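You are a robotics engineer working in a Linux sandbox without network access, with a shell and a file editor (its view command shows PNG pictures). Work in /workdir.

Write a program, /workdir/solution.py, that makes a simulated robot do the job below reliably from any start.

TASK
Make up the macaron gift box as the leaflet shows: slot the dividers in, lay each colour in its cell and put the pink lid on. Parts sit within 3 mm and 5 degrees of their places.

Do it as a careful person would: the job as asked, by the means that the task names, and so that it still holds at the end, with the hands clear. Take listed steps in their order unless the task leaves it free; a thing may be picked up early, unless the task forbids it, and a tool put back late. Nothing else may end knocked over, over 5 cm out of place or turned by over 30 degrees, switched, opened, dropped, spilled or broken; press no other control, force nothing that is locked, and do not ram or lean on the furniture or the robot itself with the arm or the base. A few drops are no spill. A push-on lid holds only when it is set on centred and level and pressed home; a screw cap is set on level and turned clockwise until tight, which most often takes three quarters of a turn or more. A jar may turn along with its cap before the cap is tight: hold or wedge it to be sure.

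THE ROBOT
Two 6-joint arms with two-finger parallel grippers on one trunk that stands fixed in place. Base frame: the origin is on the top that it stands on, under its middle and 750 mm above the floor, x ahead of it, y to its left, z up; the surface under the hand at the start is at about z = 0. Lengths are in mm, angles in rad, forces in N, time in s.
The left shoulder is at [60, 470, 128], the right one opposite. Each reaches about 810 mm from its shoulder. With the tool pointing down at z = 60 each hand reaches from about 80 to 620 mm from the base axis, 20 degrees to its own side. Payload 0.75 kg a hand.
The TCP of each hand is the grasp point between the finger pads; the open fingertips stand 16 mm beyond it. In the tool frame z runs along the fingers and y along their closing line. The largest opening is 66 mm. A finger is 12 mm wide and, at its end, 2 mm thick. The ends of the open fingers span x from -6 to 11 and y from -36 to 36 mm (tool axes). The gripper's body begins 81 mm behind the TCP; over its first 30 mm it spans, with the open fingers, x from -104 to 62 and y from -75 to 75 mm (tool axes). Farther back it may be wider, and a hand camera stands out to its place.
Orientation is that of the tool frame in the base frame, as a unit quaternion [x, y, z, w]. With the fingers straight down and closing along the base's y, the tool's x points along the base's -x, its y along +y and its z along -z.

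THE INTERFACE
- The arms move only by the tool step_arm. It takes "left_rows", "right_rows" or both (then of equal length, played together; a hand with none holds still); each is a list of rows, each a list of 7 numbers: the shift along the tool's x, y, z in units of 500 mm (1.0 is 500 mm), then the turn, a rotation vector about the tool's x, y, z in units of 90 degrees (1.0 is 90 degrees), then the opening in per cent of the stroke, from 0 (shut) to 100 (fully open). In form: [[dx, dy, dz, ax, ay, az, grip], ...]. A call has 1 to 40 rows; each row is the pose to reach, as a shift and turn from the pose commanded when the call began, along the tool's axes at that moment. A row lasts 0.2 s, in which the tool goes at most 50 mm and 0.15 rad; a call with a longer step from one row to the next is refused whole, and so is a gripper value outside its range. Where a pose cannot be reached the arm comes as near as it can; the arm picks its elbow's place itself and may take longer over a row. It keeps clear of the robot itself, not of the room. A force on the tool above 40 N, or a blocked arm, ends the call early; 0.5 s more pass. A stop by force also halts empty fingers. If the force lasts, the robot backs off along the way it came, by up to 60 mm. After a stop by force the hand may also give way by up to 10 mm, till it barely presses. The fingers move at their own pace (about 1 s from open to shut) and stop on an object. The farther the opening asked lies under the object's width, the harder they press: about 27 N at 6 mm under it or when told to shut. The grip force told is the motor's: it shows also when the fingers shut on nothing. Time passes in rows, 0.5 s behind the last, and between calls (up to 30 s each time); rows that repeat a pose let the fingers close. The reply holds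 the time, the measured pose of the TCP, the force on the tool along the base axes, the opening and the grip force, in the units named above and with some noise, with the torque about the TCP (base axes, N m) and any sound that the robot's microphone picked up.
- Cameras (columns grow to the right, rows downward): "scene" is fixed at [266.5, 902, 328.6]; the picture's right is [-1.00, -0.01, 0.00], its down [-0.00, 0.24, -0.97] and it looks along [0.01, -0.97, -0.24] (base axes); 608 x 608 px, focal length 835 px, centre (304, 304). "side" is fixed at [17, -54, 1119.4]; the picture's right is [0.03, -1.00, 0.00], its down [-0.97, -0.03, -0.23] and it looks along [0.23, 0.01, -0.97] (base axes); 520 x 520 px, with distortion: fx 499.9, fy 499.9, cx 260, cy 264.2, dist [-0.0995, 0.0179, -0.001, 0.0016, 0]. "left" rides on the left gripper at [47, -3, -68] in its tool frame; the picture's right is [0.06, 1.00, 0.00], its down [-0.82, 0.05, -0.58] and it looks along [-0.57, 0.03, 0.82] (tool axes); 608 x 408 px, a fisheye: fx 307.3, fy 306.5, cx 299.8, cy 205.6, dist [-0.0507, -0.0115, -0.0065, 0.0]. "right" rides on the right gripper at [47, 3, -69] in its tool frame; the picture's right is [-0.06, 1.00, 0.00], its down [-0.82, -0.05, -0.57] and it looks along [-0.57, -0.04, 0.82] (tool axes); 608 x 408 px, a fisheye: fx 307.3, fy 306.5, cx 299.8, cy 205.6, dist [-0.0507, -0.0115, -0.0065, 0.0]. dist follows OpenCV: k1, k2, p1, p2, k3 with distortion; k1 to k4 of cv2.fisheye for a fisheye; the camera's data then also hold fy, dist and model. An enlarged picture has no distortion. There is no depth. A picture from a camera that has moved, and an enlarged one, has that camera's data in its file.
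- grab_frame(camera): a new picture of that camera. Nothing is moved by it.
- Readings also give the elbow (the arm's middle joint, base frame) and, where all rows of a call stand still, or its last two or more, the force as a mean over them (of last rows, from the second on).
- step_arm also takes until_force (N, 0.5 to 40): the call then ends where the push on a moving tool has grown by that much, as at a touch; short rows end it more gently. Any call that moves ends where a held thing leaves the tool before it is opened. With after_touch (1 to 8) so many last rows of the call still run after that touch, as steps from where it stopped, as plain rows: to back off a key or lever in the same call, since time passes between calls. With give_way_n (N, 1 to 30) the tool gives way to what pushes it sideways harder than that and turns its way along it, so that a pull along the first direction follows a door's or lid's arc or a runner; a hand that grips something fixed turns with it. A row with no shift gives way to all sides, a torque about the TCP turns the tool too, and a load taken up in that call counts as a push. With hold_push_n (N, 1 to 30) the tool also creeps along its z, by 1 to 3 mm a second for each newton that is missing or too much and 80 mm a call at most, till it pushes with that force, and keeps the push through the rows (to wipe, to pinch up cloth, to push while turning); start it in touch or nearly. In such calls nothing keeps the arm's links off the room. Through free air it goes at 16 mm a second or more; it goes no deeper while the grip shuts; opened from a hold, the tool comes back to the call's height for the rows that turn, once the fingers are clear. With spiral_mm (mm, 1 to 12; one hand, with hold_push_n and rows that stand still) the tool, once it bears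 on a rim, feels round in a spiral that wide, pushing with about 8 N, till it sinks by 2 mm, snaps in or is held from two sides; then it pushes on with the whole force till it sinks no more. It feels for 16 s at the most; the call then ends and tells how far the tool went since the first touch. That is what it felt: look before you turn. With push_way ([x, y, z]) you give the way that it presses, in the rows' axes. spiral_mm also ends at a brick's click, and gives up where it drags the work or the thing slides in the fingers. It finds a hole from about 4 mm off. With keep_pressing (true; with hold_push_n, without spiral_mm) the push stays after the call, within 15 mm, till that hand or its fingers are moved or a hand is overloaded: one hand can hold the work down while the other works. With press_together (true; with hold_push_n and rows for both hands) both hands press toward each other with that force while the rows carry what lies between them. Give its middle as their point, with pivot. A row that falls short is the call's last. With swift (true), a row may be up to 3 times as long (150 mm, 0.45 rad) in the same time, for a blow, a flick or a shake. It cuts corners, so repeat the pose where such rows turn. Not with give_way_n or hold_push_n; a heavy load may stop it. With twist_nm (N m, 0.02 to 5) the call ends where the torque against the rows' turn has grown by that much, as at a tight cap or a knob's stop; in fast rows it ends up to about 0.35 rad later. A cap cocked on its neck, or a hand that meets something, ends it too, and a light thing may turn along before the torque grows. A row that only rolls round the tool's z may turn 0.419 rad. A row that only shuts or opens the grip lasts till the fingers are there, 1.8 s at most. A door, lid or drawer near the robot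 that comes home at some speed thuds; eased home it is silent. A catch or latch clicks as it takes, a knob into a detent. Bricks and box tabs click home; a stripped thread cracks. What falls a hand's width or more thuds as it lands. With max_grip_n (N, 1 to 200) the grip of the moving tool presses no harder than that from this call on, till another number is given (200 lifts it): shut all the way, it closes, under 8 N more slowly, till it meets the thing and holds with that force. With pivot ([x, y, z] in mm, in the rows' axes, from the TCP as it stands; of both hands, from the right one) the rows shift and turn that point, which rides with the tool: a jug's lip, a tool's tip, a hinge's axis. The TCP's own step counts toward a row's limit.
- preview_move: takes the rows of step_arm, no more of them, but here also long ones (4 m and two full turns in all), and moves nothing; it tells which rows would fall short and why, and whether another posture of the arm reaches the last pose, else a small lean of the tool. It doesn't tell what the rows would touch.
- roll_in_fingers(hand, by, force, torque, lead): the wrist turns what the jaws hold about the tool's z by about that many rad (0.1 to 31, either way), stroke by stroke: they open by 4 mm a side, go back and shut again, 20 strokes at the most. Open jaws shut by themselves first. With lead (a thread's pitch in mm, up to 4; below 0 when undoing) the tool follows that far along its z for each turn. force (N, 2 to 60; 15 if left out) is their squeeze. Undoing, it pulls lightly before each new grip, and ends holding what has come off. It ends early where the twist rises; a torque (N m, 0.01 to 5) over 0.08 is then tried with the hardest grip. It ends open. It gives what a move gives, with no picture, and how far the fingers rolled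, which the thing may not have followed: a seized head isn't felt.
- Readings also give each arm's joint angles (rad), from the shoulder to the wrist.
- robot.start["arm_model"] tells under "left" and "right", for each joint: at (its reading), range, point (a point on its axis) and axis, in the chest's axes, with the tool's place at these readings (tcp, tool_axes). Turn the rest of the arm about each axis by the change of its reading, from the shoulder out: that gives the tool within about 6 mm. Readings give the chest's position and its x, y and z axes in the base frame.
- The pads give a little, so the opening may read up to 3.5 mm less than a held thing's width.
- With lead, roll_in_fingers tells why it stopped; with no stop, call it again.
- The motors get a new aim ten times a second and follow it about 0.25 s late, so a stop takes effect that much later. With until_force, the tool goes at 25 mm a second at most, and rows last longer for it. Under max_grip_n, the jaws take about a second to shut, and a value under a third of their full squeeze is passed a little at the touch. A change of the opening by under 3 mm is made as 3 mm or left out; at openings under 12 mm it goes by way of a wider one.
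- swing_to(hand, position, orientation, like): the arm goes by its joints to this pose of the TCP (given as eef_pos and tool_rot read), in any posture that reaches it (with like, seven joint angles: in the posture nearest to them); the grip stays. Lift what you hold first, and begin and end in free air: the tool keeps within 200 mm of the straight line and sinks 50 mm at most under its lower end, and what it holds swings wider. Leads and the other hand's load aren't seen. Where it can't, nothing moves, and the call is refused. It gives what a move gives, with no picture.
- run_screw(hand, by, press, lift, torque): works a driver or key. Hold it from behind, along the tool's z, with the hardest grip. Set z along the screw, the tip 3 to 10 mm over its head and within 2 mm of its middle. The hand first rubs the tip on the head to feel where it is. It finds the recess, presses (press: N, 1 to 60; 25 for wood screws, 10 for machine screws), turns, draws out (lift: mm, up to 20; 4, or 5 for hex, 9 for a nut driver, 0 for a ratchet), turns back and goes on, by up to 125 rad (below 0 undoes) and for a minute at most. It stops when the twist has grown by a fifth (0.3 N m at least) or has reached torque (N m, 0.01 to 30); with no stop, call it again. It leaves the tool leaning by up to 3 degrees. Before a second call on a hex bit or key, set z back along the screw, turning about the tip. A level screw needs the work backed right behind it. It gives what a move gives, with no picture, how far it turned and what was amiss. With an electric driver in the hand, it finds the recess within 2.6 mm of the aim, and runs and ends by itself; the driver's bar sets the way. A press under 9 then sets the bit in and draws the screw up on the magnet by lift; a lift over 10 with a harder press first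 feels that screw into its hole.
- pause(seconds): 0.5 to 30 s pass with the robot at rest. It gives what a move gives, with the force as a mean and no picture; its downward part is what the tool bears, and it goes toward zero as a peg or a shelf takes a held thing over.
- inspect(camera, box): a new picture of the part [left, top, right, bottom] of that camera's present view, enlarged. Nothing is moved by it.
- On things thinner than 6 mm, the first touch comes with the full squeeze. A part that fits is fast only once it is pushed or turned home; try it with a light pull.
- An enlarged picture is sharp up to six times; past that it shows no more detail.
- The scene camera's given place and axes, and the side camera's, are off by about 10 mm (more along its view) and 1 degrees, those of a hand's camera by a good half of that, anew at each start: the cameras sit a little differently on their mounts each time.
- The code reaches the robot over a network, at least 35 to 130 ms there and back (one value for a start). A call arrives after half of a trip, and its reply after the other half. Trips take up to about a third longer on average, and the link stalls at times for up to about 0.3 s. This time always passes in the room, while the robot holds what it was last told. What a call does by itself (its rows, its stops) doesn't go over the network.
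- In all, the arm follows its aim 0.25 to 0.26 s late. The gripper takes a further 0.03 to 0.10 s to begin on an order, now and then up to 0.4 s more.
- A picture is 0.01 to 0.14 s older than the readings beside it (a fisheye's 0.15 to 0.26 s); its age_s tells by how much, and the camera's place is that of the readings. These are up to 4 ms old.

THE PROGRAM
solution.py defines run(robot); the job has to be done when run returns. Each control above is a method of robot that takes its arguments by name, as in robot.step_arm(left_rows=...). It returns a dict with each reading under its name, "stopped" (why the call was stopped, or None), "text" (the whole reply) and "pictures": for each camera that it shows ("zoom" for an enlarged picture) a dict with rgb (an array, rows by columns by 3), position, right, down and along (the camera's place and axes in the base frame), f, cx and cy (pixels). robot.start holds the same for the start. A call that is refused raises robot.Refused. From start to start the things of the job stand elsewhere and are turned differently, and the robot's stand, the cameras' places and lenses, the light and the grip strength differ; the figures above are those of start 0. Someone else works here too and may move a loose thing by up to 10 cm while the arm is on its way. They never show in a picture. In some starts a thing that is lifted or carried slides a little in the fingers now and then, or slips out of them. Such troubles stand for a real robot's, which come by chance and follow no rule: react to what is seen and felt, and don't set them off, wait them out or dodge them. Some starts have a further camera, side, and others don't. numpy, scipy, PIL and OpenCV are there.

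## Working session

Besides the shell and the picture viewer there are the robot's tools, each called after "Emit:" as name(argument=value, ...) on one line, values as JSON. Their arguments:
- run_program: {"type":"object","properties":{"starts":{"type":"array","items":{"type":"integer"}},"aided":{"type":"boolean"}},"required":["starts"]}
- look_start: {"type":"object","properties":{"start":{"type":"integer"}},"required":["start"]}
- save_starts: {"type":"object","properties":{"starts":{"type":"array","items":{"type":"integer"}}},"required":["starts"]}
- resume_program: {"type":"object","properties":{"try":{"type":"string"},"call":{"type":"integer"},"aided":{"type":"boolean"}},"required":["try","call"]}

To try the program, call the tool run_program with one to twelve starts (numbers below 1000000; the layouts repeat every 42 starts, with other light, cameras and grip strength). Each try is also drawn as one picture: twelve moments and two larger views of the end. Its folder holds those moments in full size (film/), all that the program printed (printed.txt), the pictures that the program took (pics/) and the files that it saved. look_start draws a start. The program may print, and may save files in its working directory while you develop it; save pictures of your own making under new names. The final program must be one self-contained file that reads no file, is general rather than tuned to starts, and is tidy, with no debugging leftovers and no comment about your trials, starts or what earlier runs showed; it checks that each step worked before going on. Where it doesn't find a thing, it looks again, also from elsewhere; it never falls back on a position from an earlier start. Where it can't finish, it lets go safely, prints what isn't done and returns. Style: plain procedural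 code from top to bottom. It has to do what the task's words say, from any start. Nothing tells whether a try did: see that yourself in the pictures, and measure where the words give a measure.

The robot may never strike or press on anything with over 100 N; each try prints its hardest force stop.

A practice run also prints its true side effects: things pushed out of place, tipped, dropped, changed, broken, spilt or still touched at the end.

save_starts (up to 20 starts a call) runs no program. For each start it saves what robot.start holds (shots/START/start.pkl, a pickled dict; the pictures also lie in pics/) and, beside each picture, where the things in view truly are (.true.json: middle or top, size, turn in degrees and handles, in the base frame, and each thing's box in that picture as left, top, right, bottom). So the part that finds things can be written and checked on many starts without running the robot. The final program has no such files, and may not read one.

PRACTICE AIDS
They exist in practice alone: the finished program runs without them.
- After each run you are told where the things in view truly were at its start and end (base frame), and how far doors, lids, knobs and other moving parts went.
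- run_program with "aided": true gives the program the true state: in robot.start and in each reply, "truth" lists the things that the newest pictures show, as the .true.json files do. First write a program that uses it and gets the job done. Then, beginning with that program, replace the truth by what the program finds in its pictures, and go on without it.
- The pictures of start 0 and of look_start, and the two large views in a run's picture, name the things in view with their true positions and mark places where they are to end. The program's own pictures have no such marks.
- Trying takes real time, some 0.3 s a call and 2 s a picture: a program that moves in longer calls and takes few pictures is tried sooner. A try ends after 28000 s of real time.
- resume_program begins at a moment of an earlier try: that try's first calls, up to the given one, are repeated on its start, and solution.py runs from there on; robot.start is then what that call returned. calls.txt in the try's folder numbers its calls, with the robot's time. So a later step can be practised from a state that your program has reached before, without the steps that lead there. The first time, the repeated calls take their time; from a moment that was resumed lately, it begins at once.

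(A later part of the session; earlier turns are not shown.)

```bash
cd /workdir && cat src/d_arms.py src/e_finding.py
```

```text
# ---------------------------------------------------------------- the arms

def set_up_arm(robot, hand):
    """Takes an arm's joints and its camera's nominal mount from what the robot tells at the start."""
    model = robot.start['arm_model'][hand]
    joints = [index for index, axis in enumerate(model['axis']) if np.any(axis)]
    axes = np.array(model['axis'], float)[joints]
    chest = np.array(robot.start['chest position'])
    tool = frame(chest + model['tcp'], Rotation.from_matrix(np.transpose(model['tool_axes'])).as_rotvec())
    mount = inverse(tool) @ camera_pose(robot.start['pictures'][hand])
    angles = np.array(model['at'])[joints]
    arms[hand] = dict(axes=axes / np.linalg.norm(axes, axis=1)[:, None], points=chest + np.array(model['point'])[joints],
                      first_angles=angles, first_tool=tool, limits=np.array(model['range'])[joints],
                      mount=mount, errors=np.zeros(16), angles=angles, command=None, moves=10, opening=FULL_GAP,
                      load=None, gap=robot.start[hand + '_finger_gap'], white=np.ones(3, np.float32))
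    arms[hand]['command'] = angles + 0.85 * droop(hand, angles)
    add_thing(hand, hand_shape(), tool)
    for side in (-1, 1):
        add_thing(f'{hand} finger {side}', finger_shape(side), tool, hand)
    note_hand(hand)


def read_tool(hand, angles):
    """The tool's pose as the robot reads it at these joint angles, and its Jacobian."""
    arm, pose, axes, points = arms[hand], np.eye(4), [], []
    for axis, point, turn in zip(arm['axes'], arm['points'], angles - arm['first_angles']):
        axes.append(pose[:3, :3] @ axis)
        points.append(apply(pose, point))
        joint = frame(turn=axis * turn)
        joint[:3, 3] = point - joint[:3, :3] @ point
        pose = pose @ joint
    pose = pose @ arm['first_tool']
    return pose, np.c_[np.cross(axes, pose[:3, 3] - points), axes].T


def true_tool(hand, angles, errors=None):
    """The same with the arm's errors: joint offsets, sag, and a misfit at the hand."""
    errors = arms[hand]['errors'] if errors is None else errors
    sag = np.r_[0, errors[6:10], 0] * read_tool(hand, angles)[1][2] / 500
    pose, jacobian = read_tool(hand, angles + errors[:6] + sag)
    return pose @ frame(errors[10:13], errors[13:]), jacobian


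def droop(hand, angles):
    """How far the commands have to lead the joints to bear the arm's own weight."""
    levers = read_tool(hand, angles)[1][2] / 500
    return np.array([0, 0.028 * levers[1] - 0.01 * levers[2], 0.015 * levers[2], 0, 0, 0])


def solve(hand, target, angles, kinematics=true_tool):
    """The joint angles near the given ones that bring the tool to a pose, or None."""
    for _ in range(30):
        pose, jacobian = kinematics(hand, angles)
        miss = difference(pose, target)
        if np.abs(miss * (1, 1, 1, 200, 200, 200)).max() < 0.01:
            return angles
        step = np.linalg.lstsq(jacobian, miss, rcond=1e-7)[0]
        angles = angles + step / max(1, np.abs(step).max() / 0.4)
    return None


def other_hand(hand):
    return HANDS[1 - HANDS.index(hand)]


def shoulder(hand):
    return arms[hand]['points'][1]


def bearing(hand, point):
    """The heading from an arm's shoulder to a point."""
    return np.arctan2(point[1] - shoulder(hand)[1], point[0] - shoulder(hand)[0])


def posture(hand, target):
    """The joint angles for a tool pose, with the elbow up; None if that is not well within reach."""
    arm = arms[hand]
    wrist = apply(target, (0, 0, -200))
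    if not 130 < np.linalg.norm((wrist - shoulder(hand))[:2]) < np.linalg.norm(wrist - shoulder(hand)) + 1 < 597:
        return None
    outward = bearing(hand, wrist)
    seed = np.array([outward, 0.3, 1.3, 0, 1.5, wrap(outward - heading_of(target) + np.pi)])
    angles = solve(hand, target, seed * (arm['axes'][0, 2], 1, 1, 1, 1, arm['axes'][0, 2]))
    if angles is None:
        return None
    angles = wrap(angles)
    inside = np.all((angles > arm['limits'][:, 0] + 0.05) & (angles < arm['limits'][:, 1] - 0.05))
    return angles if inside and angles[2] > 0.33 and angles[4] > 0.3 else None


def elbow_jut(hand, angles):
    """How much nearer than is safe an elbow comes to the wall on the right."""
    arm = arms[hand]
    swing, tilt = (frame(turn=arm['axes'][joint] * (angles - arm['first_angles'])[joint]) for joint in (0, 1))
    elbow = shoulder(hand) + apply(swing @ tilt, arm['points'][2] - shoulder(hand))
    return max(0, room['wall'] + 93 - elbow[1])


def off_the_wall(hand, angles):
    """The same joint angles, or ones with the hand so much farther out that the elbow clears the wall."""
    pose = true_tool(hand, angles)[0]
    outward = upright((0, 0, 0), bearing(hand, pose[:3, 3]))[:3, 0]
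    while elbow_jut(hand, angles) > 0:
        pose = frame((0.5 + elbow_jut(hand, angles) / 2) * outward) @ pose
        angles, before = solve(hand, pose, angles), angles
        if angles is None:
            return before
    return angles


def crowding(target):
    """How far a hand at this pose juts toward the leaflet at the table's back, or toward the trunk."""
    x, y, z = apply(target, [(-135, 0, -150), (-104, 40, -85), (-104, -40, -85), (70, 0, -70),
                             (30, 78, -85), (30, -78, -85)]).T
    leaflet = np.minimum(np.minimum(x - 0.5 * z - 430, 300 - np.abs(y)), 320 - z)
    return max(0, leaflet.max(), (110 - np.hypot(x, y)).max())


def reachable(hand, targets):
    return all(posture(hand, target) is not None for target in targets)


def easiest(hand, options, cost=lambda option: 0):
    """Of several options, each a list of tool poses, the index of the one that the arm reaches most easily."""
    rated = []
    for index, option in enumerate(options):
        postures = [posture(hand, target) for target in option]
        if all(angles is not None for angles in postures):
            rolls = [arms[hand]['angles'][5]] + [angles[5] for angles in postures]
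            effort = np.abs(np.diff(rolls)).sum() + 10 * max(0, np.abs(rolls[1:]).max() - 2.4)
            squeeze = max(map(crowding, option)) + max(elbow_jut(hand, angles) for angles in postures) / 3
            rated.append((effort + squeeze + cost(option), index))
    require(rated, f'the {hand} hand does not reach its work')
    return min(rated)[1]


def note_hand(hand):
    """Puts the hand, its fingers and its load where the newest readings say."""
    tool = true_tool(hand, arms[hand]['angles'])[0]
    place(hand, tool)
    for side in (-1, 1):
        things[f'{hand} finger {side}']['pose'] = tool @ frame((0, side * arms[hand]['gap'] / 2, 0))


def note_readings(reply):
    for hand, arm in arms.items():
        pose = frame(reply[hand + '_eef_pos'], Rotation.from_quat(reply[hand + '_tool_rot']).as_rotvec())
        seed = np.delete(reply[hand + '_joint angles'], 2)
        angles = solve(hand, pose, seed, read_tool)
        arm.update(angles=seed if angles is None else angles, gap=reply[hand + '_finger_gap'])
        note_hand(hand)


def check_load(hand, reply):
    """Ends the attempt if what a hand held has slipped out."""
    name = arms[hand]['load']
    if name and ('left the tool' in (reply['stopped'] or '') or arms[hand]['gap'] < things[name]['width'] / 2):
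        arms[hand]['load'] = things[name]['on'] = None
        raise RuntimeError(f'the {name} slipped out of the fingers')


def drive(robot, hand, commands, **limits):
    """Sends joint commands as rows. Returns whether all of them ran to their end."""
    arm = arms[hand]
    for first in range(0, len(commands), 40):
        back = inverse(read_tool(hand, arm['command'])[0])
        rows = [twist(back @ read_tool(hand, command)[0]) / np.repeat((500, np.pi / 2), 3)
                for command in commands[first:first + 40]]
        rows = [row.tolist() + [float(np.clip(100 * arm['opening'] / FULL_GAP, 0, 100))] for row in rows]
        reply = robot.step_arm(**{hand + '_rows': rows}, **limits)
        note_readings(reply)
        arm['command'] = commands[first:first + 40][-1]
        cut_short = reply['stopped'] or f'{hand} hand out of reach' in reply['text']
        if cut_short:
            NOTE('cut short', hand, reply['stopped'], reply['text'][-420:-130] if not reply['stopped'] else '')  #dev
            arm.update(command=arm['angles'] + 0.5 * droop(hand, arm['angles']), moves=0)
        check_load(hand, reply)
        if cut_short:
            return False
    return True


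def move(robot, hand, target, pace=35, touching=False, **limits):
    """Moves the tool along a straight line, by at most pace mm a row. Returns whether it went all the way.

    Friction leaves each joint some play behind its command, so the command leads it by that much.
    Where the joints come to rest corrects the known command, unless the tool is touching something.
    """
    arm, goal = arms[hand], posture(hand, target)
    if goal is None:
        NOTE('no posture', hand, target[:3, 3], heading_of(target))  #dev
        return False
    start, origin = arm['angles'], things[hand]['pose'][:3, 3]
    distance = np.linalg.norm(target[:3, 3] - origin)
    turn = np.linalg.norm(difference(things[hand]['pose'], target)[3:])
    count = int(1.3 * max(distance / pace, turn / 0.1, np.abs(goal - start).max() / 0.1)) + 1
    shares = np.arange(1, count + 1) / count
    angles, commands = start, [arm['command']]
    for share in shares - 0.5 * np.sin(2 * np.pi * shares) / (2 * np.pi):
        between = start + share * (goal - start)
        pose = true_tool(hand, between)[0]
        pose[:3, 3] = origin + share * (target[:3, 3] - origin)
        previous, angles = angles, solve(hand, pose, between)
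        angles = off_the_wall(hand, between if angles is None else angles)
        command = angles + droop(hand, angles) + PLAY * np.clip((angles - previous) * count / 0.002, -1, 1)
        step = difference(read_tool(hand, commands[-1])[0], read_tool(hand, command)[0])
        parts = int(max(np.linalg.norm(step[:3]) / 46, np.linalg.norm(step[3:]) / 0.135)) + 1
        commands += list(np.linspace(commands[-1], command, parts + 1)[1:])
    if not drive(robot, hand, commands[1:] + commands[-1:], **limits):
        return False
    if not touching:
        arm['moves'] += 1
        arm['command'] = arm['command'] - max(0.06, 0.7 / arm['moves']) * np.clip(angles - arm['angles'], -0.02, 0.02)
    ERR(hand, angles, touching, distance)  #dev
    return True


def settle(robot, hand, target, tolerance=(0.8, 1.2), pace=20):
    """Moves in free air, and corrects until the tool is within a tolerance sideways and in height."""
    for _ in range(6):
        if not move(robot, hand, target, pace):
            return False
        miss = difference(things[hand]['pose'], target)
        if np.linalg.norm(miss[:2]) < tolerance[0] and abs(miss[2]) < tolerance[1] and np.abs(miss[3:]).max() < 0.008:
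            break
    return True


def set_fingers(robot, hand, opening, force=200):
    """Opens or shuts the fingers while the arm stands still. Returns the gap at which they stop."""
    arms[hand]['opening'] = opening
    drive(robot, hand, [arms[hand]['command']] * 3, max_grip_n=force)
    for _ in range(6):
        gap = arms[hand]['gap']
        drive(robot, hand, [arms[hand]['command']])
        if abs(arms[hand]['gap'] - gap) < 0.3:
            break
    return arms[hand]['gap']


def rise(robot, hand, height, pace=20):
    """Lifts the fingertips to a height, and draws them inward where that is out of reach."""
    pose = things[hand]['pose']
    climb = height - apply(pose, FINGERTIP)[2]
    outward = upright((0, 0, 0), bearing(hand, pose[:3, 3]))[:3, 0]
    for inward in range(0, 200, 10):
        target = frame(np.array((0, 0, climb)) - inward * outward) @ pose
        if climb > 1 and posture(hand, target) is not None:
            return move(robot, hand, target, pace)
    return climb <= 1


def travel(robot, hand, target, height=80, pace=35):
    """Goes to a pose without letting the fingertips sink under a height on the way."""
    rise(robot, hand, height)
    above = raised(target, max(0, height - apply(target, FINGERTIP)[2]))
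    if above[2, 3] > target[2, 3] + 3 and posture(hand, above) is not None:
        move(robot, hand, above, pace)
    return move(robot, hand, target, pace)


def park(robot, hand):
    """Draws a hand back to its own side of the table."""
    target = pointing(shoulder(hand) * (0, 0.9, 0) + (290, 0, 190), 0)
    if np.linalg.norm(difference(things[hand]['pose'], target)[:3]) > 30:
        travel(robot, hand, target, 110)


# ---------------------------------------------------------------- finding things

UNSEEN = frame((0, 0, -1000))
RESTING = (10, 10, 2, 0.01, 0.01, 0.08)
UNSURE = (25, 25, 25, 0.08, 0.08, 0.15)
GRID = np.stack(np.meshgrid(np.arange(0, 780, 4), np.arange(-700, 700, 4), indexing='ij'), -1)


def as_view(hand, picture):
    """A picture with its camera's true pose, and with its colours as shares of the table's."""
    arm = arms[hand]
    return dict(picture, hand=hand, angles=arm['angles'], pose=things[hand]['pose'] @ arm['mount'],
                image=picture['rgb'] / arm['white'])


def take_view(robot, hand):
    return as_view(hand, robot.grab_frame(camera=hand)['pictures'][hand])


def enlarged_view(robot, hand, point, radius):
    """An enlarged picture of the room round a point."""
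    lens = robot.start['pictures'][hand]
    seen = apply(inverse(things[hand]['pose'] @ arms[hand]['mount']), point)
    half = min(200, radius * lens['f'] / np.linalg.norm(seen))
    middle = np.clip(project(lens, seen)[0], half, np.array(lens['rgb'].shape[1::-1]) - half)
    part = [int(value) for value in np.r_[middle - half, middle + half]]
    return as_view(hand, robot.inspect(camera=hand, box=part)['pictures']['zoom'])


def find_mount(hand, view):
    """Finds how a camera truly sits on its hand from where it sees the fingertips."""
    tool, best = things[hand]['pose'], (None, 0)
    for shift in ((0, 0), (8, 0), (-8, 0), (0, 8), (0, -8), (8, 8), (-8, -8), (8, -8), (-8, 8)):
        if best[1] < 0.8:
            trial = fit(view, hand, (8, 8, 8, 0.015, 0.015, 0.015), tool @ frame(shift + (0,)))
            best = max(best, trial, key=lambda result: result[1])
    if best[1] > 0.6:
        arms[hand]['mount'] = inverse(best[0]) @ view['pose']
    return best[1] > 0.6


def viewpoint(hand, point, heading=None, distance=190, lean=0):
    """A tool pose from which the camera sees a point just short of the fingertips.

    The tool leans outward by the given angle, or by the nearest one at which the arm gets there.
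    """
    outward = bearing(hand, point)
    heading = outward if heading is None else heading
    for back in range(0, 300, 50):
        for angle in sorted(np.arange(-0.5, 1, 0.1), key=lambda angle: abs(angle - lean)):
            aim = upright(point, outward) @ frame(turn=(0, -angle, 0)) @ upright((0, 0, 0), heading - outward)
            target = aim @ frame((22 - 0.36 * distance, 0, distance), (0, np.pi, 0))
            target[:3, 3] -= back * upright((0, 0, 0), outward)[:3, 0]
            angles = posture(hand, target)
            if angles is not None and not elbow_jut(hand, angles):
                return target
    return things[hand]['pose']


def sweep(robot, hand, outward=0.45, stops=(180, 330, 480, 610)):
    """Pictures along the table, on a line so far from its middle toward the hand's shoulder."""
    views = []
    for ahead in stops:
        travel(robot, hand, viewpoint(hand, (ahead, outward * shoulder(hand)[1], 0), 0, 300))
        views.append(take_view(robot, hand))
    return views


def from_above(view, height):
    """The colours that a picture shows at the points of the grid, and how steeply it sees them (0: not at all)."""
    hand = view['hand']
    camera = true_tool(hand, view['angles'])[0] @ arms[hand]['mount']
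    points = np.c_[GRID.reshape(-1, 2), np.full(GRID.size // 2, height)]
    steep = (camera[2, 3] - height) / np.linalg.norm(points - camera[:3, 3], axis=1)
    seen = apply(inverse(camera), points)
    pixels = project(view, seen)
    clear = in_picture(view, pixels) & (steep > 0.5)
    for foot in ((0, 0, 0), shoulder('left'), shoulder('right')):
        clear &= np.linalg.norm((points - foot)[:, :2], axis=1) > 100
    to_camera = inverse(things[hand]['pose'] @ arms[hand]['mount'])
    scene = [(things[name]['shape'], to_camera @ things[name]['pose']) for name in family(hand)]
    clear[clear] = cast(scene, seen[clear] / np.linalg.norm(seen[clear], axis=1)[:, None])[2] < 0
    colours = cv2.remap(cv2.GaussianBlur(view['image'], (0, 0), 1), pixels.reshape(GRID.shape).astype(np.float32),
                        None, cv2.INTER_LINEAR)
    return colours, (steep * clear).reshape(GRID.shape[:2])


def mosaic(views, height):
    """The table from above, each spot from the picture that sees it most steeply, and which spots are seen."""
    colours, steep = map(np.array, zip(*(from_above(view, height) for view in views)))
    return np.take_along_axis(colours, steep.argmax(0)[None, ..., None], 0)[0], steep.max(0) > 0


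def find_wall(views):
    """Notes where the table ends on the right, which is where the wall stands."""
    colours, seen = mosaic(views, 0)
    table = ((likeness(colours, TABLE) > 0.5) & seen)[(GRID[:, 0, 0] > 200) & (GRID[:, 0, 0] < 640)].mean(0)
    across = GRID[0, :, 1]
    room['wall'] = across[(across < room['wall']) & (table < 0.25)].max(initial=-660)
    NOTE('wall', room['wall'])  #dev


def rectangle(half, heading, hole=(-1, -1)):
    """A filter that takes the mean over a turned rectangle of the grid, less a hole in it."""
    span = np.arange(-36, 37) * 4
    x, y = np.meshgrid(span, span, indexing='ij')
    along = np.abs(x * np.cos(heading) + y * np.sin(heading))
    across = np.abs(y * np.cos(heading) - x * np.sin(heading))
    inside = (along <= half[0]) & (across <= half[1]) & ((along > hole[0]) | (across > hole[1]))
    return (inside / inside.sum()).astype(np.float32)


def peaks(scores, least, apart):
    """The grid indices of the highest scores that lie some mm apart, best first."""
    scores, found = scores.copy(), []
    while scores.max() > least and len(found) < 6:
        found.append(np.unravel_index(scores.argmax(), scores.shape))
        scores[np.linalg.norm(GRID - GRID[found[-1]], axis=2) < apart] = -np.inf
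    return found


def candidates(views, name):
    """The likeliest poses of a thing in some pictures, by its colours and outline from above."""
    if 'macaron' in name:
        colours, seen = mosaic(views, 19)
        like = (likeness(colours, things[name]['shape']['materials'][0]) * seen).astype(np.float32)
        disc = cv2.filter2D(like, -1, rectangle((13, 13), 0))
        scores = disc - cv2.filter2D(like, -1, rectangle((34, 34), 0, (26, 26)))
        return [frame((*GRID[peak], 4)) for peak in peaks(scores, 0.25, 34)]
    half, hole, materials, height = {'box': ((102, 52), (-1, -1), (CARD, GOLD, BLUE, BEIGE, RED, ORANGE), 13),
                                     'lid': ((106, 56), (88, 38), (PINK, WINE), 22),
                                     'rack': ((65, 62), (-1, -1), (SLATE, GOLD), 8)}[name]
    colours, seen = mosaic(views, height)
    like = np.where(seen, np.max([likeness(colours, material) for material in materials], 0), 0.25)
    table = np.where(seen, likeness(colours, TABLE), 0.5)
    headings = np.arange(0, np.pi, np.pi / 36)
    scores = np.array([cv2.filter2D(like, -1, rectangle(half, heading, hole))
                       * cv2.filter2D(table, -1, rectangle(np.add(half, 24), heading, np.add(half, 8)))
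                       for heading in headings])
    return [upright((*GRID[peak], 0), headings[scores[:, peak[0], peak[1]].argmax()])
            for peak in peaks(scores.max(0), 0.15, 80)[:3]]


def nearest_turn(pose, old, turns):
    """The pose of a thing that looks the same so many times a turn, turned to lie nearest to its old one."""
    step = 2 * np.pi / turns
    return pose @ upright((0, 0, 0), step * np.round(wrap(heading_of(old) - heading_of(pose)) / step))


def search(view, name, slack):
    """Looks for a thing anywhere near the middle of a picture. Returns its pose and the share of its edges."""
    old, best = things[name]['pose'], (None, 0)
    for start in candidates([view], name)[:2]:
        start = nearest_turn(start, old, 2)
        for turn in (0, np.pi / 2, np.pi, -np.pi / 2) if name == 'rack' else (0,):
            best = max(best, fit(view, name, slack, start @ upright((0, 0, 0), turn)), key=lambda result: result[1])
        if best[1] > 0.75:
            break
    return best


def look(robot, hand, name, slack=RESTING):
    """Takes a picture and notes where a thing stands in it. Returns whether it was found."""
    view, thing = take_view(robot, hand), things[name]
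    expected = upright(thing['pose'][:3, 3] * (1, 1, 0), heading_of(thing['pose']))
    pose, share = fit(view, name, slack, expected)
    if share < 0.7 or name == 'rack' and slack is UNSURE:
        pose, share = max((pose, share), search(view, name, np.maximum(slack, (15, 15, 0, 0, 0, 0.1))),
                          key=lambda result: result[1])
    if share < 0.5:
        return False
    if slack is RESTING and np.linalg.norm(pose[:2, 3] - expected[:2, 3]) > 8:
        thing['touches'] += 1
        NOTE('MOVED', name, (pose - expected)[:3, 3])  #dev
    place(name, pose)
    sightings.append(dict(hand=hand, angles=view['angles'], spot=(name, thing['touches']),
                          seen=inverse(view['pose']) @ pose))
    return True


def refine(view, name, slack, least=0.55):
    """Corrects a thing's pose from a picture that should show it. Returns whether it is about there."""
    pose, share = fit(view, name, slack)
    NOTE('refine', view['hand'], name, round(share, 2), twist(inverse(things[name]['pose']) @ pose) * (1, 1, 1, 57.3, 57.3, 57.3))  #dev
    if share > least:
        place(name, pose)
    return share > least


def calibrate():
    """Finds the errors of the arms under which the sightings agree and show the things flat on the table."""
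    spread = np.tile(np.r_[0.02, 0.02, 0.02, 0.05, 0.05, 0.05, [0.015] * 4, 1, 1, 1, [0.005] * 3], len(HANDS))
    spots = {sighting['spot'] for sighting in sightings}
    groups = [[sighting['spot'] == spot for sighting in sightings] for spot in spots]

    def misfits(shares):
        errors = dict(zip(HANDS, np.split(shares * spread, len(HANDS))))
        poses = np.array([true_tool(sighting['hand'], sighting['angles'], errors[sighting['hand']])[0]
                          @ arms[sighting['hand']]['mount'] @ sighting['seen'] for sighting in sightings])
        parts = [shares, poses[:, 2, 3], 200 * poses[:, 2, :2].ravel()]
        for group in groups:
            headings = np.arctan2(poses[group, 1, 0], poses[group, 0, 0])
            flat = np.c_[poses[group, :2, 3], 150 * wrap(2 * (headings - headings[0]))]
            parts.append((flat - flat.mean(0)).ravel())
        return np.concatenate(parts)

    result = least_squares(misfits, np.concatenate([arms[hand]['errors'] for hand in HANDS]) / spread,
                           loss='soft_l1', f_scale=2, max_nfev=15)
    for hand, errors in zip(HANDS, np.split(result.x * spread, len(HANDS))):
        arms[hand]['errors'] = errors
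        note_hand(hand)
    for sighting in sightings:
        name, touches = sighting['spot']
        if touches == things[name]['touches']:
            place(name, true_tool(sighting['hand'], sighting['angles'])[0] @ arms[sighting['hand']]['mount']
                  @ sighting['seen'])
    NOTE('calibrated', len(sightings), np.sqrt(np.mean(result.fun[32:] ** 2)).round(2), np.abs(result.fun[32:]).max().round(1))  #dev


def find(robot, hand, name, slack=RESTING, views=None):
    """Looks at a thing from above. If it isn't there, looks over the table for it and tries again."""
    spots = [things[name]['pose']] if views is None else candidates(views, name)
    for turn in (0, 0.8):
        for pose in spots:
            place(name, nearest_turn(pose, things[name]['pose'], 2))
            outward = bearing(hand, pose[:3, 3])
            heading = outward + wrap(2 * (heading_of(pose) - outward) + np.pi) / 2 + turn
            travel(robot, hand, viewpoint(hand, pose[:3, 3], heading))
            if look(robot, hand, name, slack):
                return
        if not turn:
            spots = candidates(sweep(robot, hand) + sweep(robot, hand, 0, (200, 400)), name)
    raise RuntimeError(f'the {name} is not to be seen')


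def survey(robot, hand, names):
    """Finds the named things, and looks at them from several sides to calibrate the arm.

    Returns the pictures of the hand's side of the table.
    """
    park(robot, other_hand(hand))
    views = sweep(robot, hand)
    arms[hand]['white'] = table_colour(views)
    for view in views:
        view['image'] = view['rgb'] / arms[hand]['white']
    require(find_mount(hand, views[-1]), f'the {hand} fingers are not to be seen')
    for name in names:
        find(robot, hand, name, UNSURE, None if things[name]['pose'][2, 3] > -100 else views)
        calibrate()
        for turn, distance, lean in ((1.4, 150, 0), (-1.4, 160, 0.1), (0, 150, 0.4))[:3 if name == 'box' else 1]:
            point = things[name]['pose'][:3, 3]
            travel(robot, hand, viewpoint(hand, point, bearing(hand, point) + turn, distance, lean))
            look(robot, hand, name, UNSURE)
        calibrate()
    return views
```

```bash
cd /workdir && cat src/f_handling.py src/z_run.py
```

```text
# ---------------------------------------------------------------- taking and setting down

HALF_TURNS = (upright((0, 0, 0), 0), upright((0, 0, 0), np.pi))


def tool_for(name, pose):
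    """The tool pose that brings a held thing to a pose."""
    return pose @ inverse(things[name]['pose']) @ things[things[name]['on']]['pose']


def in_box(pose):
    """A pose in the box's axes, as one in the base frame."""
    return things['box']['pose'] @ pose


def against_box(name):
    """A thing's pose in the box's axes."""
    return inverse(things['box']['pose']) @ things[name]['pose']


def hover(robot, hand, name, grip, sight):
    """Brings the open hand over a grip on a thing, and follows the thing until it is seen right there."""
    arms[hand]['opening'] = FULL_GAP
    for _ in range(3):
        target = things[name]['pose'] @ grip
        require(travel(robot, hand, raised(target, 55), 70), f'the {name} is out of reach')
        require(sight(), f'the {name} is no longer where it was')
        if np.abs(difference(target, things[name]['pose'] @ grip) * (1, 1, 1, 100, 100, 100)).max() < 12:
            return
    raise RuntimeError(f'the {name} does not stay in its place')


def square_up(hand, name, grip):
    """Notes that a held thing sits square between the pads."""
    miss = twist(inverse(things[hand]['pose']) @ things[name]['pose'] @ grip) * (1, 0, 1, 0, 1, 0)
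    place(name, things[hand]['pose'] @ frame(miss[:3], miss[3:]) @ inverse(grip))


def take(robot, hand, name, grip, opening, force, widths):
    """Comes down to a grip on a thing and shuts the fingers on it."""
    thing, target = things[name], things[name]['pose'] @ grip
    arms[hand]['opening'] = opening
    require(move(robot, hand, raised(target, 20), 20), f'the {name} is out of reach')
    move(robot, hand, target, 8, touching=True)
    require(abs(things[hand]['pose'][2, 3] - target[2, 3]) < 5, f'the fingers did not get down to the {name}')
    settle(robot, hand, target, (1.2, 1), 8)
    gap = set_fingers(robot, hand, 0, force)
    NOTE('take', name, gap, twist(inverse(things[hand]['pose']) @ target)[:3])  #dev
    if not widths[0] < gap < widths[1]:
        set_fingers(robot, hand, opening)
        raise RuntimeError(f'the fingers missed the {name}')
    thing.update(on=hand, width=gap, taken_at=target, touches=thing['touches'] + 1)
    arms[hand]['load'] = name
    square_up(hand, name, grip)


def carry(robot, name, pose, pace=5):
    """Moves a held thing to a pose where it may touch something."""
    move(robot, things[name]['on'], tool_for(name, pose), pace, touching=True)
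    NOTE('carry', twist(inverse(pose) @ things[name]['pose']) * (1, 1, 1, 57.3, 57.3, 57.3), arms[things[name]['on']]['gap'])  #dev


def lift_off(robot, hand):
    """Lifts the empty fingers clear of the work and opens them."""
    rise(robot, hand, min(85, apply(things[hand]['pose'], FINGERTIP)[2] + 25), 10)
    arms[hand]['opening'] = FULL_GAP
    rise(robot, hand, 85)


def let_go(robot, name, opening):
    hand = things[name]['on']
    arms[hand]['load'] = things[name]['on'] = None
    set_fingers(robot, hand, opening)
    lift_off(robot, hand)


def bring_over_box(robot, name, pose):
    """Carries a held thing to a pose in the box's axes, and makes sure that the box is still there."""
    hand, before = things[name]['on'], things['box']['pose']
    require(travel(robot, hand, tool_for(name, in_box(pose)), 70, 25), 'the box is out of reach')
    if not look(robot, hand, 'box'):
        find(robot, hand, 'box')
    require(np.abs(difference(before, things['box']['pose']) * (1, 1, 1, 100, 100, 100)).max() < 20, 'the box has moved')


def clearance(tool, other):
    """The room between two hands."""
    low, high = np.array((-135, -78, -200)), np.array((70, 78, -50))
    points = np.stack(np.meshgrid(*np.linspace(low, high, 5).T), -1).reshape(-1, 3)
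    points = apply(inverse(other) @ tool, np.r_[points, [(0, 36, 16), (0, -36, 16)]])
    return np.linalg.norm(points - np.clip(points, low, high), axis=1).min()


def post_watcher(robot, work):
    """Puts the left hand where it sees the box from a corner, clear of the right hand's working pose."""
    box = things['box']['pose']
    options = []
    for corner in (0.6, 0.85, np.pi - 0.85, np.pi - 0.6):
        for turn in HALF_TURNS:
            for distance in (240, 280, 320):
                aim = box @ turn @ upright((0, 0, 0), corner)
                options.append([pointing(apply(aim, (-distance, 0, 90)), heading_of(aim), 0.3)])

    def cost(option):
        return max(0, 50 - clearance(option[0], work)) + np.linalg.norm((option[0] - box)[:3, 3]) / 100

    post = options[easiest('left', options, cost)][0]
    if np.abs(difference(things['left']['pose'], post) * (1, 1, 1, 200, 200, 200)).max() > 20:
        if clearance(things['right']['pose'], post) < 150:
            park(robot, 'right')
        travel(robot, 'left', post, 100)


def watch(robot, name, slack, least=0.55):
    """Lets the left camera measure where a thing is against the box. Returns whether it saw both."""
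    view = enlarged_view(robot, 'left', apply(things['box']['pose'], (0, 0, 25)), 130)
    box, share = fit(view, 'box', (12, 12, 12, 0.03, 0.03, 0.04))
    NOTE('watch box', round(share, 2), difference(things['box']['pose'], box) * (1, 1, 1, 57.3, 57.3, 57.3))  #dev
    if share < 0.55:
        return False
    change = things['box']['pose'] @ inverse(box)
    place('left', change @ things['left']['pose'])
    return refine(dict(view, pose=change @ view['pose']), name, slack, least)


# ---------------------------------------------------------------- the box

def stretch(box, hands):
    """How far some arms have to reach to work in a box that stands at a pose."""
    spots = {'left': [cell + (0,) for cell in PLAN], 'right': [(-50, 0, 0), (50, 0, 0)]}
    return max(np.linalg.norm((apply(box, spots[hand]) - shoulder(hand))[:, :2], axis=1).max() for hand in hands)


def workable(box, hands, margin=0):
    """Whether a box at a pose is within the reach of some arms and leaves their hands room by the trunk."""
    nearest = np.linalg.norm(apply(box, [cell + (0,) for cell in PLAN])[:, :2], axis=1).min()
    return stretch(box, hands) < 562 - margin and nearest > 112 + margin


def free_room(views):
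    """For each point of the grid, how far it is from the nearest thing other than the box."""
    colours, seen = mosaic(views, 13)
    within = apply(inverse(things['box']['pose']), np.dstack([GRID, 0 * seen]))
    taken = seen & (likeness(colours, TABLE) < 0.2) & np.any(np.abs(within[..., :2]) > (130, 80), 2)
    taken = cv2.morphologyEx(taken.astype(np.uint8), cv2.MORPH_OPEN, np.ones((3, 3)))
    return 4 * cv2.distanceTransform(1 - taken, cv2.DIST_L2, 5)


def places_for_box(spaces):
    """Free places where both arms reach the box, the best first."""
    now = things['box']['pose']
    footprint = [(x, y, 0) for x in np.linspace(-106, 106, 9) for y in np.linspace(-56, 56, 5)]
    rated = []
    for x in range(170, 330, 10):
        for y in range(-60, 100, 10):
            for heading in np.arange(0, np.pi, np.pi / 12):
                pose = nearest_turn(upright((x, y, 0), heading), now, 2)
                free = spaces[tuple(((apply(pose, footprint)[:, :2] - GRID[0, 0]) / 4).round().astype(int).T)].min()
                if free > 10 and workable(pose, HANDS, 8):
                    reach = max(535, stretch(pose, ['left']), stretch(pose, ['right']) + 15)
                    way = np.abs(difference(now, pose)) @ (0.01, 0.01, 0, 0, 0, 2)
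                    rated.append((reach + max(0, 30 - free) + 10 * (not workable(pose, HANDS, 20)) + way, pose))
    return [pose for _, pose in sorted(rated, key=lambda entry: entry[0])]


def plan_box_move(hands, spaces):
    """One of some hands, its grip on a long wall beside an empty cell, and a better place for the box."""
    now = things['box']['pose']
    grips = [pointing((x, 50.5 * np.sign(y), RIM - 13), heading) for x, y in PLAN for heading in (0, np.pi)
             if things[macaron_for((x, y))]['on'] != 'box']
    for goal in places_for_box(spaces)[:20:4]:
        for hand in hands:
            plans = [(hand, grip, goal @ turn) for grip in grips for turn in HALF_TURNS]
            options = [[raised(now @ grip, 55), raised(end @ grip, 55)] for _, grip, end in plans]
            if any(reachable(hand, option) for option in options):
                return plans[easiest(hand, options, lambda option: abs((inverse(now) @ option[0])[0, 3]) / 20)]
    raise RuntimeError('the box cannot be brought within reach')


def bring_box_within_reach(robot, workers):
    """Carries the box by a wall to where both arms reach into it, unless the named ones do already."""
    if workable(things['box']['pose'], workers):
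        return
    hands = sorted((hand for hand in HANDS if not arms[hand]['load']),
                   key=lambda hand: np.linalg.norm(things['box']['pose'][:3, 3] - shoulder(hand)))
    park(robot, other_hand(hands[0]))
    hand, grip, goal = plan_box_move(hands, free_room(sweep(robot, hands[0], 0, (180, 300, 420))))
    NOTE('box move', hand, things['box']['pose'][:3, 3], goal[:3, 3], np.degrees(heading_of(goal)).round(), stretch(goal, HANDS))  #dev
    park(robot, other_hand(hand))
    hover(robot, hand, 'box', grip, lambda: look(robot, hand, 'box'))
    take(robot, hand, 'box', grip, 22, 200, (0.7, 5))
    rise(robot, hand, 55, 10)
    carry(robot, 'box', raised(goal, 42), 20)
    carry(robot, 'box', raised(goal, -1), 8)
    let_go(robot, 'box', 22)
    find(robot, hand, 'box')
    require(workable(things['box']['pose'], workers), 'the box is still out of reach')


# ---------------------------------------------------------------- the dividers

SEATS = {'long divider': upright((0, 0, FLOOR), 0), 'short divider 1': upright((0, 0, FLOOR), np.pi / 2),
         'short divider 2': upright((50, 0, FLOOR), np.pi / 2), 'short divider 3': upright((-50, 0, FLOOR), np.pi / 2)}
DIVIDER_GRIP = pointing((-22, 0, DIVIDER_HEIGHT - 11), 0)


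def half_length(name):
    return things[name]['shape']['edges'][..., 0].max()


def pitched(name, seat, inboard, height, slope):
    """A divider's pose in the box: its near end so far from the wall and over the rim, its far end higher by slope."""
    half = half_length(name)
    return seat @ frame((inboard - half - 0.5, 0, RIM - FLOOR + height), (0, -slope / (2 * half), 0)) @ frame((half, 0, 0))


def end_heights(name):
    """How high a divider's two lower corners are over the box's floor."""
    return apply(against_box(name), [(-half_length(name), 0, 0), (half_length(name), 0, 0)])[:, 2] - FLOOR


def see_divider(robot, name):
    holder = things[name]['on'] or 'box'
    return look(robot, 'right', holder) and refine(take_view(robot, 'right'), name, (3, 0.7, 0.5, 0.02, 0.005, 0.01))


def fetch_divider(robot, name, work):
    options = [[raised(things[name]['pose'] @ turn @ DIVIDER_GRIP, 55), work] for turn in HALF_TURNS]
    place(name, things[name]['pose'] @ HALF_TURNS[easiest('right', options)])
    hover(robot, 'right', name, DIVIDER_GRIP, lambda: see_divider(robot, name))
    take(robot, 'right', name, DIVIDER_GRIP, 20, 200, (0.35, 4))
    rise(robot, 'right', 50, 8)


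def line_up_divider(robot, name, seat):
    """Holds a divider just over its slot, and measures it there from above and from the side."""
    ready = pitched(name, seat, 2.3, 7, 13)
    for _ in range(3):
        move(robot, 'right', tool_for(name, in_box(ready)), 15)
        square_up('right', name, DIVIDER_GRIP)
        require(refine(take_view(robot, 'right'), 'box', (3, 3, 1, 0.005, 0.005, 0.02)), 'the box has moved')
        require(watch(robot, name, (5, 0.3, 5, 0.005, 0.08, 0.003)), f'the {name} is not to be seen in the fingers')
        if np.abs(twist(inverse(ready) @ against_box(name)) * (1, 1, 1, 50, 100, 100)).max() < 3:
            return True
    return False


def feed_divider(robot, name, seat):
    """Dips a divider's near end between its ribs and keeps it against the wall while the far end follows.

    The box slides along a little. It is drawn away from its middle, so that it doesn't turn.
    """
    loose, inside = (4, 0.7, 5, 0.01, 0.08, 0.01), RIM - FLOOR - 2.5
    carry(robot, name, in_box(pitched(name, seat, 2.3, -6, 13)))
    if end_heights(name)[0] > inside:
        return False
    outward = apply(seat, (-half_length(name), 0, -FLOOR)) / half_length(name)
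    carry(robot, name, in_box(frame(4.5 * outward) @ pitched(name, seat, -0.5, -6, 1)), 1.5)
    for _ in range(2):
        if not (refine(take_view(robot, 'right'), 'box', (4, 4, 1, 0.005, 0.005, 0.02)) and watch(robot, name, loose)):
            return False
        if end_heights(name).max() < inside:
            break
        carry(robot, name, in_box(pitched(name, seat, -1, -6, 0)))
    else:
        return False
    for depth in (1.5, 4):
        carry(robot, name, raised(in_box(seat), -depth))
        if watch(robot, name, loose, 0.25) and end_heights(name).max() < 2.2:
            return True
    return False


def slot_in(robot, name):
    bring_box_within_reach(robot, HANDS)
    works = [[in_box(pitched(name, SEATS[name] @ turn, 2.3, 30, 13)) @ DIVIDER_GRIP] for turn in HALF_TURNS]
    choice = easiest('right', works)
    seat, work = SEATS[name] @ HALF_TURNS[choice], works[choice][0]
    post_watcher(robot, work)
    if things[name]['on'] != 'right':
        fetch_divider(robot, name, work)
    bring_over_box(robot, name, pitched(name, seat, 48.5 - half_length(name), 45, 13))
    for _ in range(4):
        if line_up_divider(robot, name, seat) and feed_divider(robot, name, seat):
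            break
        NOTE('again', end_heights(name))  #dev
        rise(robot, 'right', 55, 8)
    else:
        raise RuntimeError(f'the {name} did not go in')
    let_go(robot, name, 14)
    seen = watch(robot, name, (2, 0.5, 4, 0.01, 0.04, 0.005), 0.25)
    NOTE('left at', seen, end_heights(name))  #dev
    require(end_heights(name).max() < 2.5, f'the {name} stands too high')
    place(name, in_box(seat))
    things[name]['on'] = 'box'
    look(robot, 'right', 'box')


# ---------------------------------------------------------------- the macarons

MACARON_GRIP = pointing((0, 0, MACARON_HEIGHT - 11.5), 0)
DIAGONALS = np.pi / 4 * np.array((1, 5, 3, 7))
LEVEL = (0.001, 0.001, 0.001)


def macaron_for(cell):
    return f'{COLOUR_NAMES[PLAN[cell]]} macaron {1 + (cell[1] < 0)}'


def off_centre(cell):
    """How far a cell's macaron is from its place there."""
    return against_box(macaron_for(cell))[:3, 3] - (cell + (FLOOR,))


def spot_macaron(name, views):
    """Looks in some pictures for a macaron of the right colour other than its twin. Returns whether there is one."""
    twin = things[name[:-1] + '21'[name.endswith('2')]]
    for pose in candidates(views, name):
        if np.linalg.norm(pose[:2, 3] - twin['pose'][:2, 3]) > 25 and np.linalg.norm(pose[:3, 3] - shoulder('left')) < 600:
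            for view in sorted(views, key=lambda view: np.linalg.norm((view['pose'] - pose)[:3, 3]))[:3]:
                found, share = fit(view, name, (8, 8, 1) + LEVEL, upright(pose[:3, 3], heading_of(things[name]['pose'])))
                NOTE('spot', name, pose[:3, 3], round(share, 2))  #dev
                if share > 0.6:
                    place(name, found)
                    return True
    return False


def see_macaron(robot, name):
    view = take_view(robot, 'left')
    return refine(view, name, (8, 8, 2) + LEVEL, 0.6) or spot_macaron(name, [view])


def fetch_macaron(robot, name, work):
    if things[name]['pose'][2, 3] < -100 or abs(things[name]['pose'][2, 3] - FLOOR) > 8:
        require(spot_macaron(name, sweep(robot, 'left') + sweep(robot, 'left', 0, (200, 400))), f'the {name} is not to be seen')
    poses = [upright(things[name]['pose'][:3, 3], heading) for heading in np.arange(24) * np.pi / 12]
    place(name, poses[easiest('left', [[raised(pose @ MACARON_GRIP, 55), work] for pose in poses])])
    try:
        hover(robot, 'left', name, MACARON_GRIP, lambda: see_macaron(robot, name))
    except RuntimeError:
        place(name, UNSEEN)
        raise
    take(robot, 'left', name, MACARON_GRIP, 56, 3, (36, 43))
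    rise(robot, 'left', 62, 10)


def measure_macaron(robot, name, slack):
    """Measures a macaron and the box in one picture."""
    view = take_view(robot, 'left')
    require(refine(view, 'box', (4, 4, 2, 0.005, 0.005, 0.02)), 'the box has moved')
    require(refine(view, name, slack + LEVEL), f'the {name} is not where it should be')


def lower_macaron(robot, name, cell, seat):
    """Lowers a macaron into its cell, with the fingers in two of the corners."""
    bring_over_box(robot, name, raised(seat, 75))
    move(robot, 'left', tool_for(name, raised(in_box(seat), 33)), 15)
    measure_macaron(robot, name, (5, 0.5, 5))
    carry(robot, name, raised(in_box(seat), 12))
    for _ in range(3):
        settle(robot, 'left', tool_for(name, raised(in_box(seat), 1.5)), (0.8, 1.2), 5)
        measure_macaron(robot, name, (2, 0.5, 2))
        NOTE('release', off_centre(cell))  #dev
        if np.linalg.norm(off_centre(cell)[:2]) < 1.2 and off_centre(cell)[2] < 3.5:
            break
    require(off_centre(cell)[2] < 6, f'the {name} did not go into its cell')
    let_go(robot, name, 44)
    place(name, in_box(seat))


def centre_macaron(robot, cell):
    """Shuts the fingers loosely on a macaron along a diagonal of its cell, which slides it to the middle."""
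    headings = DIAGONALS[2:] if np.prod(off_centre(cell)[:2]) > 0 else DIAGONALS[:2]
    grips = [pointing(cell + (RIM - 1.5,), heading) for heading in headings]
    grip = grips[easiest('left', [[raised(in_box(grip), 20)] for grip in grips])]
    arms['left']['opening'] = 50
    travel(robot, 'left', raised(in_box(grip), 15))
    for _ in range(2):
        measure_macaron(robot, macaron_for(cell), (3, 3, 0.3))
        settle(robot, 'left', in_box(grip), (0.7, 1.2), 5)
    set_fingers(robot, 'left', 40.5, 3)
    set_fingers(robot, 'left', 46)
    lift_off(robot, 'left')
    place(macaron_for(cell), in_box(frame(cell + (FLOOR,))))


def lay_macaron(robot, cell):
    name = macaron_for(cell)
    if things[name]['on'] != 'box':
        bring_box_within_reach(robot, ['left'])
        park(robot, 'right')
        seats = [upright(cell + (FLOOR,), heading) for heading in DIAGONALS]
        works = [[raised(in_box(seat) @ MACARON_GRIP, 60)] for seat in seats]
        choice = easiest('left', works)
        if things[name]['on'] != 'left':
            fetch_macaron(robot, name, works[choice][0])
        lower_macaron(robot, name, cell, seats[choice])
        things[name]['on'] = 'box'
    else:
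        find(robot, 'left', 'box')
    for _ in range(4):
        measure_macaron(robot, name, (3, 3, 0.3))
        NOTE('lies', cell, off_centre(cell))  #dev
        if np.linalg.norm(off_centre(cell)) < 1.8:
            return
        centre_macaron(robot, cell)
    raise RuntimeError(f'the {name} is not in the middle of its cell')


# ---------------------------------------------------------------- the lid

LID_GRIP = pointing((0, 0, LID_HEIGHT + 3.5), np.pi / 2)
LID_SLACK = (5, 5, 5, 0.04, 0.04, 0.04)


def lid_offsets(seat):
    """How far the lid's lower corners are from their places: the most sideways, and the most in height."""
    corners = np.array([(x, y, 0) for x in (-105, 105) for y in (-55, 55)])
    misses = apply(inverse(seat) @ against_box('lid'), corners) - corners
    return np.abs(misses[:, :2]).max(), misses[:, 2].max()


def put_lid_on(robot):
    seats = [frame((0, 0, PLINTH)) @ turn for turn in HALF_TURNS]
    works = [[raised(in_box(seat) @ LID_GRIP, 45)] for seat in seats]
    choice = easiest('right', works)
    seat, work = seats[choice], works[choice][0]
    post_watcher(robot, work)
    if things['lid']['on'] != 'right':
        find(robot, 'right', 'lid')
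        options = [[raised(things['lid']['pose'] @ turn @ LID_GRIP, 55), work] for turn in HALF_TURNS]
        place('lid', things['lid']['pose'] @ HALF_TURNS[easiest('right', options)])
        hover(robot, 'right', 'lid', LID_GRIP, lambda: look(robot, 'right', 'lid'))
        take(robot, 'right', 'lid', LID_GRIP, 40, 200, (8, 25))
        rise(robot, 'right', 85, 10)
    move(robot, 'right', tool_for('lid', raised(in_box(seat), 42)), 25)
    for _ in range(4):
        require(watch(robot, 'lid', LID_SLACK), 'the lid and the box are not both to be seen')
        NOTE('lid', np.array(lid_offsets(seat)))  #dev
        if lid_offsets(seat)[0] < 1.6 and lid_offsets(seat)[1] < 34:
            break
        settle(robot, 'right', tool_for('lid', raised(in_box(seat), 29)), pace=10)
    for height in (12, -2, -10, 0):
        carry(robot, 'lid', raised(in_box(seat), height))
        watch(robot, 'lid', LID_SLACK)
        NOTE('lid', np.array(lid_offsets(seat)))  #dev
        require(lid_offsets(seat)[1] < max(height, 0) + 6, 'the lid caught on the rim')
    let_go(robot, 'lid', 34)
    require(watch(robot, 'lid', LID_SLACK), 'the lid is not to be seen on the box')
    NOTE('lid', np.array(lid_offsets(seat)))  #dev
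    require(lid_offsets(seat)[0] < 6 and lid_offsets(seat)[1] < 3, 'the lid does not sit on the box')


# ---------------------------------------------------------------- the job

def set_up(robot):
    """Starts afresh, with the things that are yet to be found far under the table."""
    for store in (arms, things, sightings):
        store.clear()
    room['wall'] = -570
    for hand in HANDS:
        set_up_arm(robot, hand)
    add_thing('box', box_shape(), UNSEEN)
    add_thing('lid', lid_shape(), UNSEEN)
    add_thing('rack', rack_shape(), UNSEEN)
    for row, name in enumerate(SEATS):
        shape = divider_shape(48.5, [0], False) if row else divider_shape(98.5, [-50, 0, 50], True)
        add_thing(name, shape, UNSEEN @ frame((0, 48 - 32 * row, 8)), 'rack')
    for cell, colour in PLAN.items():
        add_thing(macaron_for(cell), macaron_shape(colour), UNSEEN)


def look_round(robot):
    find_wall(survey(robot, 'right', ['box', 'rack', 'lid']))
    views = survey(robot, 'left', ['box'])
    views = [dict(view, pose=true_tool('left', view['angles'])[0] @ arms['left']['mount']) for view in views]
    for cell in PLAN:
        spot_macaron(macaron_for(cell), views)


def withdraw(robot):
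    """Lifts both hands off the work and draws them back."""
    for hand in sorted(HANDS, key=lambda hand: things[hand]['pose'][2, 3]):
        if not arms[hand]['load']:
            lift_off(robot, hand)
        park(robot, hand)


def attempt(robot, step, arguments):
    """Does a step, and begins it anew where something goes wrong. Returns whether it is done."""
    for number in range(6):
        try:
            if number:
                withdraw(robot)
            step(robot, *arguments)
            return True
        except (RuntimeError, robot.Refused) as trouble:
            print(f'Trouble: {trouble}.')
            NOTE('TROUBLE', trouble)  #dev
            if 'slipped' in str(trouble) and 'divider' in str(trouble): return DEV_LOOK(robot)  #dev
    return False


def run(robot):
    set_up(robot)
    steps = [('finding the things', look_round, ())]
    steps += [(f'the {name}', slot_in, (name,)) for name in SEATS]
    steps += [(f'the {macaron_for(cell)}', lay_macaron, (cell,)) for cell in PLAN]
    steps += [('the lid', put_lid_on, ())]
    while steps and attempt(robot, *steps[0][1:]):
        steps.pop(0)
    withdraw(robot)
    print('Not done: ' + ', '.join(step[0] for step in steps) + '.' if steps else 'The gift box is made up.')
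```

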